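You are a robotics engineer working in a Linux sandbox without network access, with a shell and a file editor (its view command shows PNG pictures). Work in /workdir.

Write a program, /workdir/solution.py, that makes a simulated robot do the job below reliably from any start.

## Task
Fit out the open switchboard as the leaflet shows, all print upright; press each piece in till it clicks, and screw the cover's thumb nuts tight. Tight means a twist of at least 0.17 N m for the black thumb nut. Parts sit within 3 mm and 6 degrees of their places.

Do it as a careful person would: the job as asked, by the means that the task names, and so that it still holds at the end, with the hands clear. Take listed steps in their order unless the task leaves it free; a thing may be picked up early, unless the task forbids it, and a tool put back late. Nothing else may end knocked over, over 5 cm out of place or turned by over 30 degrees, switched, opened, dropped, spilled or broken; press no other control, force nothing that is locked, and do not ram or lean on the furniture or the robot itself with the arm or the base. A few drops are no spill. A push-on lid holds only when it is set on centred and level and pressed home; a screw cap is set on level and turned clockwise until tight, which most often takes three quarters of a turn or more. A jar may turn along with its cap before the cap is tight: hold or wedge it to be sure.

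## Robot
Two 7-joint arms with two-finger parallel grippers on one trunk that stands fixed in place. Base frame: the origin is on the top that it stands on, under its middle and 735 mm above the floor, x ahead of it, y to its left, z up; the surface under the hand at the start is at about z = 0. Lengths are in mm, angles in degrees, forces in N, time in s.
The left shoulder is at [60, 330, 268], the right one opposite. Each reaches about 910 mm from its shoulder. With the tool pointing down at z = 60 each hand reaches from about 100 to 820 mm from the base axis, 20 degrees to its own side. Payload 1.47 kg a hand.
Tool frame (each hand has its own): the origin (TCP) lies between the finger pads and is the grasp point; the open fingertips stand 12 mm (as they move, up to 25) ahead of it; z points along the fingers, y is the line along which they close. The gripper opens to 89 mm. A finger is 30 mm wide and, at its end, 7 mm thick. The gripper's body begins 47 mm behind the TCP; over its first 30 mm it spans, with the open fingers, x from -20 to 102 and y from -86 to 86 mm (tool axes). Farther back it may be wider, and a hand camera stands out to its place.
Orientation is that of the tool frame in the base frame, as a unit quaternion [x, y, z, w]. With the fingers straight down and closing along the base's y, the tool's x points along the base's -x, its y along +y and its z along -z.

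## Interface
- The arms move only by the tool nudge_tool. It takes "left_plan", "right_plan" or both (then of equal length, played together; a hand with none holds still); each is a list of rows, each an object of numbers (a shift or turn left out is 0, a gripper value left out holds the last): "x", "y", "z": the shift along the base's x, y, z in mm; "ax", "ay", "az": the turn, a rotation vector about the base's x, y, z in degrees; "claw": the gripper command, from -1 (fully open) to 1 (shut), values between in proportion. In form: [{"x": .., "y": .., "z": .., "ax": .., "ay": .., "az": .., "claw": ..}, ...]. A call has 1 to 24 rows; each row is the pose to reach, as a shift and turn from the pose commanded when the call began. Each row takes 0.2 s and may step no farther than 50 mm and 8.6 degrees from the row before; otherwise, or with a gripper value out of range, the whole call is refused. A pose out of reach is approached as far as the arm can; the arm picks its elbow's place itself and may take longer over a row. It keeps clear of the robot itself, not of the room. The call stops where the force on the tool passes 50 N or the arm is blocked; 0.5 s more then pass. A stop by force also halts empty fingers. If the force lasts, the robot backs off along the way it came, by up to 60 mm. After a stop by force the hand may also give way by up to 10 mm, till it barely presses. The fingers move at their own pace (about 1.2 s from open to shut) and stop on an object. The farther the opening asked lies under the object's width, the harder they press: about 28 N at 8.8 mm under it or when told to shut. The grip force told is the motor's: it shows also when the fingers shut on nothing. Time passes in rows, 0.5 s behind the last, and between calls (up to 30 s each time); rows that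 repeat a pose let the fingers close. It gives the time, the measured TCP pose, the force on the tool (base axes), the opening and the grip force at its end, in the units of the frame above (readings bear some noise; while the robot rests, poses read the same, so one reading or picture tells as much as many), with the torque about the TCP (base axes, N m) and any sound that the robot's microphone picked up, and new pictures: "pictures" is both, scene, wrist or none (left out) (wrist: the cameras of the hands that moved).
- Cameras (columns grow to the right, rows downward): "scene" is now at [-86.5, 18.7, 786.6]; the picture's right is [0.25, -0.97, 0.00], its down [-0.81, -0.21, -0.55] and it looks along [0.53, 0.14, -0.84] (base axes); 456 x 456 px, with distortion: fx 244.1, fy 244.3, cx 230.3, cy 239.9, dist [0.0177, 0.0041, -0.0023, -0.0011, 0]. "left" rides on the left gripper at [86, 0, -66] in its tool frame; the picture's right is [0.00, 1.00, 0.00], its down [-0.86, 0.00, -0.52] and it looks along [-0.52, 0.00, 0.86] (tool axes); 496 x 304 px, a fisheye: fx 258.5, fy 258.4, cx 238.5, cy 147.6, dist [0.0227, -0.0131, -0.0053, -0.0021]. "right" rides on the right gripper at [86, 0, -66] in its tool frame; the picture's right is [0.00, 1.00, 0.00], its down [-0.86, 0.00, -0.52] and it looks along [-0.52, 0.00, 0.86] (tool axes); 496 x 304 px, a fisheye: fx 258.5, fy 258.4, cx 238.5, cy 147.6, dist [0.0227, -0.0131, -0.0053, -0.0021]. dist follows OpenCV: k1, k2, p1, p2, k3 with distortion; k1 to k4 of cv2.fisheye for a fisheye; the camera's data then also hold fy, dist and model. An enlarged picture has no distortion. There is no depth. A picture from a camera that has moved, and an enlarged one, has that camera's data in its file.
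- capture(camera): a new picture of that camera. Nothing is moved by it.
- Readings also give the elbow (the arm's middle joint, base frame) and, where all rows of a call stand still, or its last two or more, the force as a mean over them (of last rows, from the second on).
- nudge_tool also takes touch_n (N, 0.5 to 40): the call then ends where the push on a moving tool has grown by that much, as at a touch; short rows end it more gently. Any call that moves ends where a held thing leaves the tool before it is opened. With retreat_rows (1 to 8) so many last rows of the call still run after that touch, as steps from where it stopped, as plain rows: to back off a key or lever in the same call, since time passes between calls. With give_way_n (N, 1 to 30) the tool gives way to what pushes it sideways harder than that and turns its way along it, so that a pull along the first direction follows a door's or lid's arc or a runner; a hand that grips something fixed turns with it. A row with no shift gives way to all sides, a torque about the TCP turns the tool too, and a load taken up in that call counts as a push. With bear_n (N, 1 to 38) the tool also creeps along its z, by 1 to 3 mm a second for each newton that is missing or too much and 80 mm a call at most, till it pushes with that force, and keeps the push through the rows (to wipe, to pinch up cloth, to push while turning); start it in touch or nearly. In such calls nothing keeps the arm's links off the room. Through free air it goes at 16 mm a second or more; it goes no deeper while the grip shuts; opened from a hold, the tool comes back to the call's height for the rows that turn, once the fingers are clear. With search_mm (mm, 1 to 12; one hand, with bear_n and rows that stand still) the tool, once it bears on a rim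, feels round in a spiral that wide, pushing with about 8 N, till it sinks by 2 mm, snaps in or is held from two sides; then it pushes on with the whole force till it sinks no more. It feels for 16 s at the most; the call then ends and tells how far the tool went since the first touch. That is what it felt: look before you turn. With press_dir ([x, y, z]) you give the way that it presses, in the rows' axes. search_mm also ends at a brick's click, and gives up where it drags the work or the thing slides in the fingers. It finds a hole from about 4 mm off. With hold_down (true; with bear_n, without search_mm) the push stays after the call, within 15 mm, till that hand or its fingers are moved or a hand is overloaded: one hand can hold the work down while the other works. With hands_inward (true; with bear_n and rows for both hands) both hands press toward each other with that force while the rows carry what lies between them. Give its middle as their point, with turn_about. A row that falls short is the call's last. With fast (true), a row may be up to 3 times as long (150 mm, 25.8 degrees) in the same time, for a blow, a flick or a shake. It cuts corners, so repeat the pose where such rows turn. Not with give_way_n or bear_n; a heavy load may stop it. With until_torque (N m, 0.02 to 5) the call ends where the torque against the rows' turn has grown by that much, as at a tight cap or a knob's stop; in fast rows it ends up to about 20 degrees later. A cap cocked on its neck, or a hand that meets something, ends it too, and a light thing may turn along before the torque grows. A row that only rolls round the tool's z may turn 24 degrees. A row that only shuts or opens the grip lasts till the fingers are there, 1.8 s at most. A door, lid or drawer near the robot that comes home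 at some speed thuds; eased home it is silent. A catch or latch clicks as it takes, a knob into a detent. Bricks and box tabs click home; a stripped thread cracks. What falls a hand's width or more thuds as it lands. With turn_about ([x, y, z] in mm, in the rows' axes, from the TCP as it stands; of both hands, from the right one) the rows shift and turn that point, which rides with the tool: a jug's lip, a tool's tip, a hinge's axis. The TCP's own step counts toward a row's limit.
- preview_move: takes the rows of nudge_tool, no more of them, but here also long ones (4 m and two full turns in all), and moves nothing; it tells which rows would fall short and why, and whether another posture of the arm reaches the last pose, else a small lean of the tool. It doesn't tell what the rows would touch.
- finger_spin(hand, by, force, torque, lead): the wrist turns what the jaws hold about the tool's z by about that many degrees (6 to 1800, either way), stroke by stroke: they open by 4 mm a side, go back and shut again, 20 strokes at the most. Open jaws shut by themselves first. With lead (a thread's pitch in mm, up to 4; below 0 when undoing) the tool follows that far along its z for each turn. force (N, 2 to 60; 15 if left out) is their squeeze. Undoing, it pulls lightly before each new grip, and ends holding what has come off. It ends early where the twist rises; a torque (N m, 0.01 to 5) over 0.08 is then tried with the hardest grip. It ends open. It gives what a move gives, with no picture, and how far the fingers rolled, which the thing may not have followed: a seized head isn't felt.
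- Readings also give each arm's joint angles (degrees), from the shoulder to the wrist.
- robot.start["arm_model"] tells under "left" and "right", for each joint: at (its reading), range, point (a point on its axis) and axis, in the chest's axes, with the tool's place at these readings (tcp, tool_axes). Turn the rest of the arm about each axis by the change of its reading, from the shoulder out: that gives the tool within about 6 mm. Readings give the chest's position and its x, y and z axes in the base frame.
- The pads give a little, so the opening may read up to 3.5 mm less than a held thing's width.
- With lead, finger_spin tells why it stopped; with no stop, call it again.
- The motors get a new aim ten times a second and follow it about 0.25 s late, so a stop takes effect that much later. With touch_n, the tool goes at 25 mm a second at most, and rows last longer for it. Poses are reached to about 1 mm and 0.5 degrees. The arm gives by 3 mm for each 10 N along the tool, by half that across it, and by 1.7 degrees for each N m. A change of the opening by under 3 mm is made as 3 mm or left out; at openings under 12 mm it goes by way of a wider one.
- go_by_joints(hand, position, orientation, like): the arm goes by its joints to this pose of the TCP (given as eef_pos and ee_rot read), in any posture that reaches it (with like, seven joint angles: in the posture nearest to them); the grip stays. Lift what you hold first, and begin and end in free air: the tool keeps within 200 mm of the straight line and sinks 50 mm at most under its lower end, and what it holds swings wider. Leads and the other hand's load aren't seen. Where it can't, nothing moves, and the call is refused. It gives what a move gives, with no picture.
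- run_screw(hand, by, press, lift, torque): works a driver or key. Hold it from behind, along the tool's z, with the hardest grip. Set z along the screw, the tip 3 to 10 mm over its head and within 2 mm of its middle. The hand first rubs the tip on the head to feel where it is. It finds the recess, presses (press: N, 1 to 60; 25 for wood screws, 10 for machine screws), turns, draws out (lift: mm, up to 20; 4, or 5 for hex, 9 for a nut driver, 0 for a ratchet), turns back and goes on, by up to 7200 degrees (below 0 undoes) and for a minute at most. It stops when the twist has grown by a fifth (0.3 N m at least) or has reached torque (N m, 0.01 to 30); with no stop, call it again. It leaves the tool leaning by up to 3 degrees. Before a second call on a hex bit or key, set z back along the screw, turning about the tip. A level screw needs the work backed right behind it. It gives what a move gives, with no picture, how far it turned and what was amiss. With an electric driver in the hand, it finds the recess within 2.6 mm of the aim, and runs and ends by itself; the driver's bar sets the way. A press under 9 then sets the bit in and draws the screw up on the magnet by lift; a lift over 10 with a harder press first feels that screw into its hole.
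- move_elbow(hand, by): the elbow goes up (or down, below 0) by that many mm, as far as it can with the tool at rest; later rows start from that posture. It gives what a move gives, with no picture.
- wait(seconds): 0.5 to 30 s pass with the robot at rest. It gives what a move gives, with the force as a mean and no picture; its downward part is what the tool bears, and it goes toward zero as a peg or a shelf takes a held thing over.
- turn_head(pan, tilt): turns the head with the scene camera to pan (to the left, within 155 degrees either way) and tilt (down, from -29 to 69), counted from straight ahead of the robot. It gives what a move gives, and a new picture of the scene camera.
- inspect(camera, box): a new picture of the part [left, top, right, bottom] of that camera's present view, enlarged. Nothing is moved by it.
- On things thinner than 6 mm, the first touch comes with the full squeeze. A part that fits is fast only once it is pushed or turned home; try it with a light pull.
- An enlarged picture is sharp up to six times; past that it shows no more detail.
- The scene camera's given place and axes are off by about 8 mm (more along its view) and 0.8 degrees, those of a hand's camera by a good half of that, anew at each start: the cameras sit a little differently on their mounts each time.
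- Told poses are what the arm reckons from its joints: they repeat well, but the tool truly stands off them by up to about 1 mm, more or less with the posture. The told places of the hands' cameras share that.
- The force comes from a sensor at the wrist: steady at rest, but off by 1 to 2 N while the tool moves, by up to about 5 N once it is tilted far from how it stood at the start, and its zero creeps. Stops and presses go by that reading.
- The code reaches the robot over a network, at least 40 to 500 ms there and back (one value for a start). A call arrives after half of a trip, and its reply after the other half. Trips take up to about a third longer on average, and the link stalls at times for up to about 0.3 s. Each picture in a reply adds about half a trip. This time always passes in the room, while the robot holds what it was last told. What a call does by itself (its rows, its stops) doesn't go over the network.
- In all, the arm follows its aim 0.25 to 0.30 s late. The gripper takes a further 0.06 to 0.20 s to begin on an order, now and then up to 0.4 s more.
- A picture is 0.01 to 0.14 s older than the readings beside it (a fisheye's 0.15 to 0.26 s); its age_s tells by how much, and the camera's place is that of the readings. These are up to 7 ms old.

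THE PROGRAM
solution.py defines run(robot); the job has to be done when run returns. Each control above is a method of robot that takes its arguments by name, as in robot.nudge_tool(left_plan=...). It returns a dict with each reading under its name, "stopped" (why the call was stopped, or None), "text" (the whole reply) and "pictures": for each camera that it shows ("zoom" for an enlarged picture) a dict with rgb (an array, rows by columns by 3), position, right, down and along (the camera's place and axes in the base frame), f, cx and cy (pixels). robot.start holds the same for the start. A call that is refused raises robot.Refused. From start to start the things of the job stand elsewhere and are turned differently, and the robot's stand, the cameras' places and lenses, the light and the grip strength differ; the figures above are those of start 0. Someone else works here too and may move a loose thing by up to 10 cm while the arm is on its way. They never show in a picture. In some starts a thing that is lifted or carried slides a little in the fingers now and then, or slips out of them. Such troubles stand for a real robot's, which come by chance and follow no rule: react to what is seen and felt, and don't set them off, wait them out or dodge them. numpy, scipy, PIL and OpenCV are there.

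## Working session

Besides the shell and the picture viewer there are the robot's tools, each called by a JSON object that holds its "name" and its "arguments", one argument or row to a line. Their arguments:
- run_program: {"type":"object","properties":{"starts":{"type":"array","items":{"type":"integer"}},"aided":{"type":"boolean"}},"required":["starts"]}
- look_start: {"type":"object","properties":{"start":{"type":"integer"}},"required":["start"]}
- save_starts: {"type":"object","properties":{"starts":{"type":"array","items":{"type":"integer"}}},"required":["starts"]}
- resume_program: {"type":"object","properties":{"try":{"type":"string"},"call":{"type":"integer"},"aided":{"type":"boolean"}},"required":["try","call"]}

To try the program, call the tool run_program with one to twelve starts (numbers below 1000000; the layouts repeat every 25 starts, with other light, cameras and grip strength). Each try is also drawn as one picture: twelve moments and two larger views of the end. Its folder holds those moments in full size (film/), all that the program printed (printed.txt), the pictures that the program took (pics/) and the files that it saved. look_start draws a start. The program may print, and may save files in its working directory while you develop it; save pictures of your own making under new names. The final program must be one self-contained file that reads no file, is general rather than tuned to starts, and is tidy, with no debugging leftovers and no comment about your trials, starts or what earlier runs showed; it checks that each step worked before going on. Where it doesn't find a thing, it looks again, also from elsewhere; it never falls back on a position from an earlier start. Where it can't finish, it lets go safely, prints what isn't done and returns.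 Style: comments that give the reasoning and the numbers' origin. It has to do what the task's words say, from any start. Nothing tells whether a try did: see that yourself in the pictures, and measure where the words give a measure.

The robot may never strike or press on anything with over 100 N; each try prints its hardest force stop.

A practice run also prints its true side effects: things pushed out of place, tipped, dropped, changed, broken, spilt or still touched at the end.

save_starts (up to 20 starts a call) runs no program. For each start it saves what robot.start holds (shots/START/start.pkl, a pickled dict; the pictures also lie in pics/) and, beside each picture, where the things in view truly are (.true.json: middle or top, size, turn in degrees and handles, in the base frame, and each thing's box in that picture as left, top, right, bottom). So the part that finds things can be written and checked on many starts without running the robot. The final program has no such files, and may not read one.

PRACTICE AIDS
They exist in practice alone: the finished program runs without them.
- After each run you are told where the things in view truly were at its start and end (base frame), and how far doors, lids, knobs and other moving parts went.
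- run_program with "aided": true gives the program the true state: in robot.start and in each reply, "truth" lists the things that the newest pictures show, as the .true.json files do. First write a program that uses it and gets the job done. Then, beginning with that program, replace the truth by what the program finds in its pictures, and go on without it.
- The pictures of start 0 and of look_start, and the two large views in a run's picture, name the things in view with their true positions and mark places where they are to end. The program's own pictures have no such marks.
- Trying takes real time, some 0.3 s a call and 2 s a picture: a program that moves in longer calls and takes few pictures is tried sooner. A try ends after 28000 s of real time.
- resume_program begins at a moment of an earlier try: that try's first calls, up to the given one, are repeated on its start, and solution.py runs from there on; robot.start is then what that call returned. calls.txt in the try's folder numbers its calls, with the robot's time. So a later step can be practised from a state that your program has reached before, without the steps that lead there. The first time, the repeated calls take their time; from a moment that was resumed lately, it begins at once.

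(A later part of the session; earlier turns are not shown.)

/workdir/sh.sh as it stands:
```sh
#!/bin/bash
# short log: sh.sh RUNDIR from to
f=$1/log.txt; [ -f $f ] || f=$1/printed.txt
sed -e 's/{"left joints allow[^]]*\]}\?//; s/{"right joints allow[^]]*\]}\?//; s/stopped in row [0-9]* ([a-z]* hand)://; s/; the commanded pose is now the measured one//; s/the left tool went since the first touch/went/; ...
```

{"name": "run_program", "arguments": {
  "starts": [23,20,34,36]
}}

```text
start 23: the program ran to its end; ended at 1428 s after 552 calls; force stops 0; side effects: none; picture: runs/026_start23/film.png
truly, at the start (base frame, mm): grey front cover middle [696.0, 633.0, 11.0], turned -49.0 degrees; cable entry plate middle [640.0, 440.0, 21.0], turned 136.0 degrees; red main switch middle [360.0, -59.0, 18.0], turned 166.0 degrees; black leakage switch middle [108.0, 90.0, 18.0], turned 55.0 degrees; surge protector base middle [180.0, 235.0, 18.0], turned -122.0 degrees; orange surge cartridge middle [336.0, 62.0, 7.0], turned 153.0 degrees; orange surge cartridge middle [278.0, 4.0, 7.0], turned 48.0 degrees; green circuit breaker middle [435.0, 10.0, 38.0], turned 53.0 degrees; green circuit breaker middle [389.0, 240.0, 38.0], turned 48.0 degrees; blue circuit breaker middle [459.0, 63.0, 38.0], turned 32.0 degrees; yellow circuit breaker middle [367.0, 134.0, 38.0], turned 44.0 degrees; blue circuit breaker middle [401.0, 149.0, 38.0], turned 46.0 degrees; yellow circuit breaker middle [301.0, 220.0, 38.0], turned 52.0 degrees; blue neutral bar middle [573.0, 133.0, 5.0], turned 0.0 degrees; green earth bar middle [468.0, 153.0, 5.0], turned 166.0 degrees; black thumb nut middle [621.0, 297.0, 9.0], turned -167.0 degrees
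truly, at the end (base frame, mm): grey front cover middle [508.0, 368.0, 64.0], turned 45.0 degrees; cable entry plate middle [444.0, 432.0, 35.0], turned 44.0 degrees; red main switch middle [432.0, 291.0, 45.0], turned 45.0 degrees; black leakage switch middle [458.0, 316.0, 45.0], turned 45.0 degrees; surge protector base middle [483.0, 342.0, 35.0], turned 45.0 degrees; orange surge cartridge middle [477.0, 336.0, 56.0], turned 44.0 degrees; orange surge cartridge middle [489.0, 348.0, 56.0], turned -135.0 degrees; green circuit breaker middle [503.0, 361.0, 45.0], turned 44.0 degrees; green circuit breaker middle [515.0, 374.0, 45.0], turned 45.0 degrees; blue circuit breaker middle [528.0, 387.0, 45.0], turned 45.0 degrees; yellow circuit breaker middle [541.0, 400.0, 45.0], turned 45.0 degrees; blue circuit breaker middle [554.0, 413.0, 45.0], turned 45.0 degrees; yellow circuit breaker middle [567.0, 426.0, 45.0], turned 45.0 degrees; blue neutral bar middle [404.0, 353.0, 37.0], turned 45.0 degrees; green earth bar middle [524.0, 473.0, 37.0], turned -135.0 degrees; black thumb nut middle [580.0, 503.0, 65.0], turned 83.0 degrees
solution.py:527: RuntimeWarning: overflow encountered in multiply
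  return cv2.distanceTransform(np.uint8(~cells), cv2.DIST_L2, 5) * self.CELL <= radius
fitted 19 troubles 2 real 2370

start 20: the program ran to its end; ended at 908 s after 456 calls; force stops 0; side effects: none; picture: runs/026_start20/film.png
truly, at the start (base frame, mm): grey front cover middle [739.0, 564.0, 11.0], turned -44.0 degrees; cable entry plate middle [441.0, 363.0, 21.0], turned 37.0 degrees; red main switch middle [359.0, -73.0, 18.0], turned 179.0 degrees; black leakage switch middle [274.0, 54.0, 18.0], turned 0.0 degrees; surge protector base middle [133.0, 91.0, 18.0], turned 62.0 degrees; orange surge cartridge middle [184.0, 220.0, 7.0], turned -133.0 degrees; orange surge cartridge middle [551.0, 133.0, 7.0], turned -158.0 degrees; green circuit breaker middle [419.0, 31.0, 38.0], turned 40.0 degrees; green circuit breaker middle [310.0, 209.0, 38.0], turned 45.0 degrees; blue circuit breaker middle [475.0, 56.0, 38.0], turned 14.0 degrees; yellow circuit breaker middle [347.0, 109.0, 38.0], turned 39.0 degrees; blue circuit breaker middle [387.0, 136.0, 38.0], turned 53.0 degrees; yellow circuit breaker middle [384.0, 199.0, 38.0], turned 47.0 degrees; blue neutral bar middle [586.0, 228.0, 5.0], turned 65.0 degrees; green earth bar middle [698.0, 230.0, 5.0], turned -9.0 degrees; black thumb nut middle [637.0, 278.0, 9.0], turned -69.0 degrees
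truly, at the end (base frame, mm): grey front cover middle [742.0, 563.0, 11.0], turned -44.0 degrees; cable entry plate middle [444.0, 432.0, 35.0], turned 45.0 degrees; red main switch middle [432.0, 291.0, 45.0], turned 45.0 degrees; black leakage switch middle [458.0, 316.0, 45.0], turned 45.0 degrees; surge protector base middle [483.0, 342.0, 35.0], turned 45.0 degrees; orange surge cartridge middle [489.0, 348.0, 56.0], turned 44.0 degrees; orange surge cartridge middle [477.0, 336.0, 56.0], turned -135.0 degrees; green circuit breaker middle [503.0, 361.0, 45.0], turned 45.0 degrees; green circuit breaker middle [515.0, 374.0, 45.0], turned 45.0 degrees; blue circuit breaker middle [528.0, 387.0, 45.0], turned 45.0 degrees; yellow circuit breaker middle [541.0, 400.0, 45.0], turned 45.0 degrees; blue circuit breaker middle [554.0, 413.0, 45.0], turned 45.0 degrees; yellow circuit breaker middle [567.0, 426.0, 45.0], turned 45.0 degrees; blue neutral bar middle [404.0, 353.0, 37.0], turned 45.0 degrees; green earth bar middle [524.0, 473.0, 37.0], turned 45.0 degrees; black thumb nut middle [637.0, 278.0, 9.0], turned -69.0 degrees
fitted 14 troubles 31 real 1568

start 34: the program ran to its end; ended at 1318 s after 532 calls; force stops 0; side effects: none; picture: runs/026_start34/film.png
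truly, at the start (base frame, mm): grey front cover middle [750.0, 587.0, 11.0], turned 133.0 degrees; cable entry plate middle [827.0, 361.0, 17.0], turned -133.0 degrees; red main switch middle [349.0, 49.0, 38.0], turned 50.0 degrees; black leakage switch middle [307.0, -84.0, 18.0], turned -176.0 degrees; surge protector base middle [271.0, 132.0, 18.0], turned 146.0 degrees; orange surge cartridge middle [514.0, 152.0, 7.0], turned -33.0 degrees; orange surge cartridge middle [221.0, 227.0, 7.0], turned 23.0 degrees; green circuit breaker middle [450.0, 53.0, 38.0], turned 43.0 degrees; green circuit breaker middle [311.0, 206.0, 38.0], turned 42.0 degrees; blue circuit breaker middle [476.0, 84.0, 38.0], turned 47.0 degrees; yellow circuit breaker middle [381.0, 138.0, 38.0], turned 49.0 degrees; blue circuit breaker middle [420.0, 183.0, 38.0], turned 52.0 degrees; yellow circuit breaker middle [330.0, 295.0, 38.0], turned 37.0 degrees; blue neutral bar middle [559.0, 107.0, 5.0], turned 63.0 degrees; green earth bar middle [622.0, 267.0, 5.0], turned 38.0 degrees; black thumb nut middle [662.0, 322.0, 9.0], turned 74.0 degrees
truly, at the end (base frame, mm): grey front cover middle [508.0, 367.0, 64.0], turned 45.0 degrees; cable entry plate middle [445.0, 433.0, 35.0], turned 45.0 degrees; red main switch middle [432.0, 291.0, 45.0], turned 45.0 degrees; black leakage switch middle [458.0, 316.0, 45.0], turned 45.0 degrees; surge protector base middle [483.0, 342.0, 35.0], turned 45.0 degrees; orange surge cartridge middle [489.0, 348.0, 56.0], turned -135.0 degrees; orange surge cartridge middle [477.0, 336.0, 56.0], turned -136.0 degrees; green circuit breaker middle [515.0, 374.0, 45.0], turned 46.0 degrees; green circuit breaker middle [503.0, 361.0,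 45.0], turned 46.0 degrees; blue circuit breaker middle [528.0, 387.0, 45.0], turned 45.0 degrees; yellow circuit breaker middle [541.0, 400.0, 45.0], turned 45.0 degrees; blue circuit breaker middle [554.0, 413.0, 45.0], turned 45.0 degrees; yellow circuit breaker middle [567.0, 426.0, 45.0], turned 45.0 degrees; blue neutral bar middle [404.0, 353.0, 37.0], turned 45.0 degrees; green earth bar middle [524.0, 473.0, 37.0], turned 45.0 degrees; black thumb nut middle [580.0, 503.0, 65.0], turned -48.0 degrees
fitted 19 troubles 2 real 2186

start 36: the program ran to its end; ended at 1450 s after 493 calls; force stops 0; side effects: none; picture: runs/026_start36/film.png
truly, at the start (base frame, mm): grey front cover middle [726.0, 652.0, 11.0], turned 135.0 degrees; cable entry plate middle [650.0, 292.0, 17.0], turned -30.0 degrees; red main switch middle [323.0, 105.0, 18.0], turned -145.0 degrees; black leakage switch middle [270.0, 27.0, 18.0], turned -110.0 degrees; surge protector base middle [127.0, 136.0, 18.0], turned 3.0 degrees; orange surge cartridge middle [605.0, 238.0, 7.0], turned 42.0 degrees; orange surge cartridge middle [394.0, -24.0, 25.0], turned 75.0 degrees; green circuit breaker middle [440.0, 11.0, 38.0], turned 58.0 degrees; green circuit breaker middle [284.0, 201.0, 38.0], turned 62.0 degrees; blue circuit breaker middle [532.0, 97.0, 38.0], turned 48.0 degrees; yellow circuit breaker middle [391.0, 119.0, 38.0], turned 44.0 degrees; blue circuit breaker middle [422.0, 145.0, 38.0], turned 48.0 degrees; yellow circuit breaker middle [334.0, 241.0, 38.0], turned 51.0 degrees; blue neutral bar middle [492.0, 184.0, 5.0], turned -111.0 degrees; green earth bar middle [566.0, 156.0, 5.0], turned -116.0 degrees; black thumb nut middle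 [457.0, 68.0, 9.0], turned 8.0 degrees
truly, at the end (base frame, mm): grey front cover middle [509.0, 369.0, 64.0], turned 45.0 degrees; cable entry plate middle [444.0, 432.0, 35.0], turned -135.0 degrees; red main switch middle [432.0, 291.0, 45.0], turned 45.0 degrees; black leakage switch middle [458.0, 316.0, 45.0], turned 45.0 degrees; surge protector base middle [483.0, 342.0, 35.0], turned 45.0 degrees; orange surge cartridge middle [489.0, 348.0, 56.0], turned -136.0 degrees; orange surge cartridge middle [477.0, 336.0, 56.0], turned 44.0 degrees; green circuit breaker middle [503.0, 361.0, 45.0], turned 45.0 degrees; green circuit breaker middle [515.0, 374.0, 45.0], turned 45.0 degrees; blue circuit breaker middle [528.0, 387.0, 45.0], turned 45.0 degrees; yellow circuit breaker middle [567.0, 426.0, 45.0], turned 45.0 degrees; blue circuit breaker middle [554.0, 413.0, 45.0], turned 45.0 degrees; yellow circuit breaker middle [541.0, 400.0, 45.0], turned 45.0 degrees; green earth bar middle [524.0, 473.0, 37.0], turned -135.0 degrees; black thumb nut middle [374.0, 296.0, 65.0], turned 118.0 degrees; white blanking piece middle [580.0, 440.0, 62.0], turned 45.0 degrees
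solution.py:527: RuntimeWarning: overflow encountered in multiply
  return cv2.distanceTransform(np.uint8(~cells), cv2.DIST_L2, 5) * self.CELL <= radius
fitted 19 troubles 1 real 2345
```

```bash
cd /workdir; for d in runs/026*; do echo == $d; ./sh.sh $d 0 9999 220 | grep -E "TROUBLE|LOOKAR|FALLEN|DRAG|PUTDOWN|SURVEY" | uniq -f1 | head -24; done
```

```text
== runs/026_start20
[0] SURVEY
[47] PUTDOWN
[182] TROUBLE At the leakage switch: the leakage switch has left the fingers.
[183] LOOKAROUND [275.1 53.2 116.6]
[388] TROUBLE At the yellow breaker: the yellow breaker has left the fingers.
[389] LOOKAROUND [384.4 199.4 136.6]
[422] TROUBLE At the cover: the left hand can't reach [601. 370. 128.].
[423] TROUBLE At the cover: the left hand can't reach [601. 371. 128.].
[450] PUTDOWN
== runs/026_start23
[0] SURVEY
[95] DRAG entry plate [640.2 438.9 21.1] [-17.2 16.7 0. ]
[101] LOOKAROUND [640.4 440.8 21.1]
[117] PUTDOWN
[196] TROUBLE At the surge base: the right hand stopped short: None.
[197] LOOKAROUND [180. 234.3 37.2]
[311] PUTDOWN
[414] TROUBLE At the cover: the cover has left the fingers.
[416] LOOKAROUND [695.9 629.8 108.5]
[515] PUTDOWN
== runs/026_start34
[0] SURVEY
[46] TROUBLE At the blue bar: the fingers stopped at 0.0 mm on the blue bar.
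[48] LOOKAROUND [560.3 104.2 21.9]
[65] PUTDOWN
[377] LOOKAROUND [372.5 84.4 37.2]
[481] TROUBLE At the blank: the blank sits badly in the fingers.
[481] PUTDOWN
== runs/026_start36
[0] SURVEY
[75] TROUBLE At the green bar: the fingers stopped at 0.0 mm on the green bar.
[77] LOOKAROUND [566.3 157. 27. ]
[87] FALLEN green bar 0.66 (array([529.6, 200.6, 6.5]), array([ 0. , -10. , 0.4])) 21s
[274] PUTDOWN
```

```bash
cd /workdir; ./sh.sh runs/026_start20 408 456 200 | uniq -f1 | cut -c1-200 | head -40; echo; ./sh.sh runs/026_start23 190 197 220;  echo; ./sh.sh runs/026_start23 404 440 200 | cut -c1-200
```

```text
[408] t860 l T8 [575. 435.4 99. ] [93.7 2.2 99. ] F [0.5, -0.2, -0.8] o 45.2 g 27.4 
[408] miss [0.2 1.2 0.7] [ 0.1 -0.2 -0.2]
[409] sight yellow breaker 0.69 col 0.74 tool on piece [-0.2 0.6 -0.2] [-0. -0.1 0.4]
[409] fit aim box 0.69 shift [-0.1 0. -0.1] turn [-0. 0.1 -0. ]
[410] t862 l T5 [573.2 432.1 77.5] [90.1 1.1 77.5] F [0.9, 0.4, 0.7] o 45.2 g 27.1 TOUCH 
[410] miss [0.4 0.1 3.8] [ 0.1 -0. 0.2]
[411] t864 l {'bear_n': 10, 'give_way_n': 2} [574.3 432.4 77.3] [91.1 0.5 77.3] F [-0.6, 0.2, 9.9] o 45.2 g 27.3 
[412] t866 l {'bear_n': 20, 'give_way_n': 2} [573.5 432.5 76.3] [90.6 1.2 76.3] F [-0.1, 0.5, 18.1] o 45.2 g 27.3 {'heard': 'snap'}
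[413] t869 l {'bear_n': 1, 'give_way_n': 1} [573.4 432.5 76.3] [90.5 1.2 76.3] F [3.1, 0.4, -1.2] o 45.2 g 27.5 
[414] t870 l {'open': 53.8} [573.2 432.4 77.3] [90.3 1.3 77.3] F [0.5, -0.1, 0.2] o 54.4 g 0.0 
[415] t871 l [572.1 432.3 146.8] [ 89.5 2. 146.8] F [0.5, -0.2, 0.1] o 54.4 g 0.0 
[415] PICK cover left [740.7 563.9 11. ] score 2.00 merit 1.00 w 8 o 22 z [ 0. 0. -10.]
[416] t878 go_by_ l [655.2 564.6 134.3] [241.6 37.4 134.3] F [0.4, -0.2, 0.2] o 54.4 g 0.2 
[417] t879 l {'open': 22.0} [655.2 564.5 134.2] [241.6 37.4 134.2] F [0.6, -0.1, 0.3] o 22.4 g 0.1 
[418] check cover 0.55 col 0.96 [ 1. -1.3 0. ] [ 0. -0. 0.2]
[419] t885 l T8 [655.2 561.9 29.3] [239.7 35.5 29.3] F [-1.0, -0.6, 4.2] o 22.4 g 0.7 
[419] miss [-0.2 -0.5 0.9] [ 0.1 0.1 -0. ]
[420] t887 l {'open': 0.0} [655.6 562.3 29.2] [240.3 35.5 29.2] F [1.3, 0.2, 3.6] o 8.2 g 27.4 
[421] t889 l [654.6 562.2 127.5] [239.5 36.2 127.5] F [0.5, -0.2, -1.8] o 8.2 g 27.7 
[421] INSERT cover real 1502 cpu 53
[422] sight cover 0.89 col 0.85 tool on piece [-2.7 0.2 0.7] [ 0.1 0.1 -0.2]
[422] TROUBLE At the cover: the left hand can't reach [601. 370. 128.].
[422] INSERT cover real 1504 cpu 54
[423] sight cover 0.89 col 0.87 tool on piece [-3. 0.4 0.9] [ 0.3 0.1 -0.3]
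[423] TROUBLE At the cover: the left hand can't reach [601. 371. 128.].
[423] INSERT cover real 1506 cpu 54
[424] sight cover 0.89 col 0.93 tool on piece [-3. 0.5 0.8] [ 0.2 0.1 -0.3]
[424] TROUBLE At the cover: the left hand can't reach [601. 371. 128.].
[424] INSERT cover real 1508 cpu 54
[425] sight cover 0.89 col 0.86 tool on piece [-3. 0.6 0.8] [ 0.2 0.2 -0.3]
[425] TROUBLE At the cover: the left hand can't reach [601. 371. 128.].
[425] INSERT cover real 1509 cpu 54
[426] sight cover 0.90 col 0.81 tool on piece [-3. 0.6 0.8] [ 0.2 0.2 -0.3]
[426] TROUBLE At the cover: the left hand can't reach [601. 371. 128.].
[426] INSERT cover real 1511 cpu 54
[427] sight cover 0.90 col 0.86 tool on piece [-3. 0.5 0.8] [ 0.2 0.2 -0.3]
[427] TROUBLE At the cover: the left hand can't reach [601. 371. 128.].
[427] INSERT cover real 1512 cpu 54
[428] sight cover 0.90 col 0.95 tool on piece [-3. 0.6 0.8] [ 0.2 0.1 -0.3]
[428] TROUBLE At the cover: the left hand can't reach [601. 371. 128.].

[190] t412 go_by_ r [411.8 -42.6 287.2] [-357.7 -222.4 287.2] F [-0.3, -1.1, 0.1] o 88.8 g 0.0 
[190] go_by_joints REFUSED it found no way there; nothing moved
[191] t414 go_by_ r [332.5 116. 219.8] [-302.1 -54. 219.8] F [0.0, -0.5, -0.5] o 88.8 g 0.0 
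[192] t415 go_by_ r [180.2 235. 133.8] [-326.2 137.8 133.8] F [0.4, -0.3, 0.4] o 88.8 g 0.0 
[193] t417 r {'open': 89.0} [180. 235.4 134.1] [-326. 138.2 134.1] F [0.5, -0.2, 0.1] o 88.8 g 0.1 
[195] t419 r T8 [180.2 234.2 100.3] [-326.7 137.2 100.3] F [0.4, 0.1, 0.1] o 88.8 g 0.2 
[195] miss [ 0.2 -0.1 63.1] [-0.1 -0.2 0.1]
[196] t420 r T8 [180.2 234.1 100.1] [-326.8 137.1 100.1] F [0.2, -0.2, 0.2] o 88.8 g 0.1 
[196] miss [ 0.2 -0.2 62.9] [-0.1 -0.2 0.1]
[196] TROUBLE At the surge base: the right hand stopped short: None.
[197] t421 r [179.6 233.8 156.9] [-327.4 137.3 156.9] F [0.0, 0.0, 0.2] o 88.8 g 0.2 
[197] LOOKAROUND [180. 234.3 37.2]

[404] t824 l {'bear_n': 10, 'give_way_n': 2} [572.7 432. 77.2] [91.1 0.7 77.2] F [-1.1, 0.4, 9.1] o 44.8 g 28.0 
[405] t826 l {'bear_n': 20, 'give_way_n': 2} [572.4 431.6 76.1] [90.6 0.6 76.1] F [-1.4, -0.1, 19.5] o 44.8 g 27.4 {'heard': 'snap'}
[406] t828 l {'bear_n': 1, 'give_way_n': 1} [572.4 431.6 76.1] [90.6 0.6 76.1] F [1.8, 0.6, -0.1] o 44.8 g 27.4 
[407] t830 l {'open': 53.8} [572.2 431.5 76. ] [90.4 0.7 76. ] F [0.6, -0.2, -0.7] o 54.5 g 0.1 
[408] t831 l [570.6 431.7 146.5] [ 89.4 2. 146.5] F [0.6, -0.2, -0.8] o 54.5 g 0.0 
[408] PICK cover left [696.5 631.9 11. ] score 2.00 merit 1.00 w 8 o 22 z [ -0. 0. -10.]
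[409] t837 go_by_ l [610.5 640.1 134.5] [264.6 121.6 134.5] F [0.9, -0.2, -0.8] o 54.5 g 0.0 
[410] t838 l {'open': 22.0} [610.6 639.9 134.4] [264.5 121.4 134.4] F [0.7, -0.3, -0.7] o 22.5 g 0.1 
[411] check cover 0.54 col 0.96 [-0.5 -1.1 0. ] [ 0. -0. 0.3]
[412] t844 l T8 [610.3 638.8 29.5] [263.5 120.9 29.5] F [-0.2, -0.8, 1.9] o 22.0 g 0.2 
[412] miss [0.2 0.5 1.1] [-0.1 0. 0.1]
[413] t845 l {'open': 0.0} [610.6 638.9 29.5] [263.8 120.7 29.5] F [1.3, 0.3, 1.8] o 8.0 g 27.6 
[414] t846 l [609.8 637.5 127.1] [262.3 120.3 127.1] F [0.6, -0.3, -0.7] o 0.0 g 22.0 the held thing left the tool 
[414] TROUBLE At the cover: the cover has left the fingers.
[415] t847 l {'open': 9.0} [610. 637.7 126.6] [262.5 120.3 126.6] F [0.4, -0.3, -0.7] o 10.0 g 0.2 
[416] t848 l [609.4 637.3 196.6] [261.8 120.4 196.6] F [0.4, -0.3, -1.9] o 10.0 g 0.0 
[416] LOOKAROUND [695.9 629.8 108.5]
[417] t851 go_by_ l [638.2 693.2 297.2] [321.7 139.8 297.2] F [-0.5, -1.4, 0.5] o 10.0 g 0.0 
[419] t854 go_by_ l [609.8 629.2 298. ] [256.4 114.4 298. ] F [-0.4, -0.8, 1.0] o 10.0 g 0.0 
[421] t856 go_by_ l [670.4 548. 297.8] [242.1 14.1 297.8] F [0.5, 0.2, 0.1] o 10.0 g 0.1 
[423] t860 go_by_ l [681.2 545. 298.1] [247.7 4.4 298.1] F [-0.7, -1.1, 1.0] o 10.0 g 0.1 
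[424] search 1s missing [] nut [694. 252. 8.] [0 0 1] 1.00; nut [620. 297. 8.] [0 0 1] 1.00; blank [233. 144. 9.] [1 0 0] 0.09; blank [645. 181. 8.] [1 0 0] 0.06; cover [686. 628. 11.] [0 0 1] 1.42
[424] PICK cover left [686.2 627.9 11. ] score 2.00 merit 1.00 w 8 o 22 z [ 0. -0. -10.]
[425] t864 go_by_ l [600.7 635.2 134.4] [254.2 125.1 134.4] F [0.4, -0.1, -0.8] o 10.0 g 0.2 
[426] t866 l {'open': 22.0} [600.2 635.1 134. ] [253.8 125.4 134. ] F [0.4, -0.5, -0.4] o 22.0 g 0.1 
[427] check cover 0.53 col 0.91 [ 0.6 -2. 0. ] [ 0. -0. 0.2]
[428] t871 l T8 [600.9 632.8 29.4] [252.6 123.2 29.4] F [0.4, -0.2, 1.2] o 22.0 g 0.1 
[428] miss [0.1 0.1 1. ] [-0. 0. -0.1]
[429] t872 l {'open': 0.0} [601. 632.9 29.3] [252.8 123.2 29.3] F [1.1, -0.1, 2.1] o 8.0 g 29.0 
[430] t874 l [600.5 632.6 128.5] [252.2 123.4 128.5] F [0.2, -0.2, -2.9] o 8.0 g 27.8 
[430] INSERT cover real 1530 cpu 78
[431] sight cover 0.85 col 0.86 tool on piece [-0.3 2.1 0.4] [ 0.4 -0.4 0.2]
[432] t876 go_by_ l [568.4 404.7 129.1] [ 68.8 -15.6 129.1] F [0.3, -0.4, -2.5] o 8.0 g 27.7 
[433] t883 go_by_ l [505.7 282.4 128.7] [-61.9 -58.1 128.7] F [0.7, 0.1, -2.5] o 8.0 g 27.8 
[434] sight cover 0.84 col 0.70 tool on piece [-1.6 2.2 0.3] [ 0.3 -0.2 0. ]
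[434] fit aim box 0.54 shift [ 0.6 -1.2 1. ] turn [ 0.1 -0. -0. ]
[435] t884 l T8 [507.4 284. 117.4] [-59.6 -58.2 117.4] F [0.5, -0.3, -2.6] o 8.0 g 27.6 
[435] miss [-0.3 0.7 0.3] [ 0.1 -0.4 0. ]
[436] sight cover 0.83 col 0.79 tool on piece [-2. 2.1 0.4] [ 0.3 -0.1 -0.2]
[436] fit aim box 0.60 shift [-0.3 -0.2 0.5] turn [-0. -0. -0.1]
[437] t886 l T5 [508.9 282.9 81.9] [-59.3 -60. 81.9] F [-0.8, 0.1, 1.9] o 8.0 g 27.5 
[437] miss [ 0.9 -0.3 1.5] [ 0.3 0.3 -0. ]
[438] t889 l {'bear_n': 10, 'give_way_n': 2} [509. 282.7 81.9] [-59.4 -60.2 81.9] F [-1.1, -0.1, 6.2] o 8.0 g 28.1 
[439] t891 l {'bear_n': 1, 'give_way_n': 1} [507.8 282.3 84.8] [-60.5 -59.7 84.8] F [1.9, -0.8, -0.4] o 8.0 g 27.4 
[440] t892 l {'open': 17.0} [507. 283.2 83.7] [-60.4 -58.5 83.7] F [0.7, 0.1, -0.5] o 17.5 g 0.0 
```

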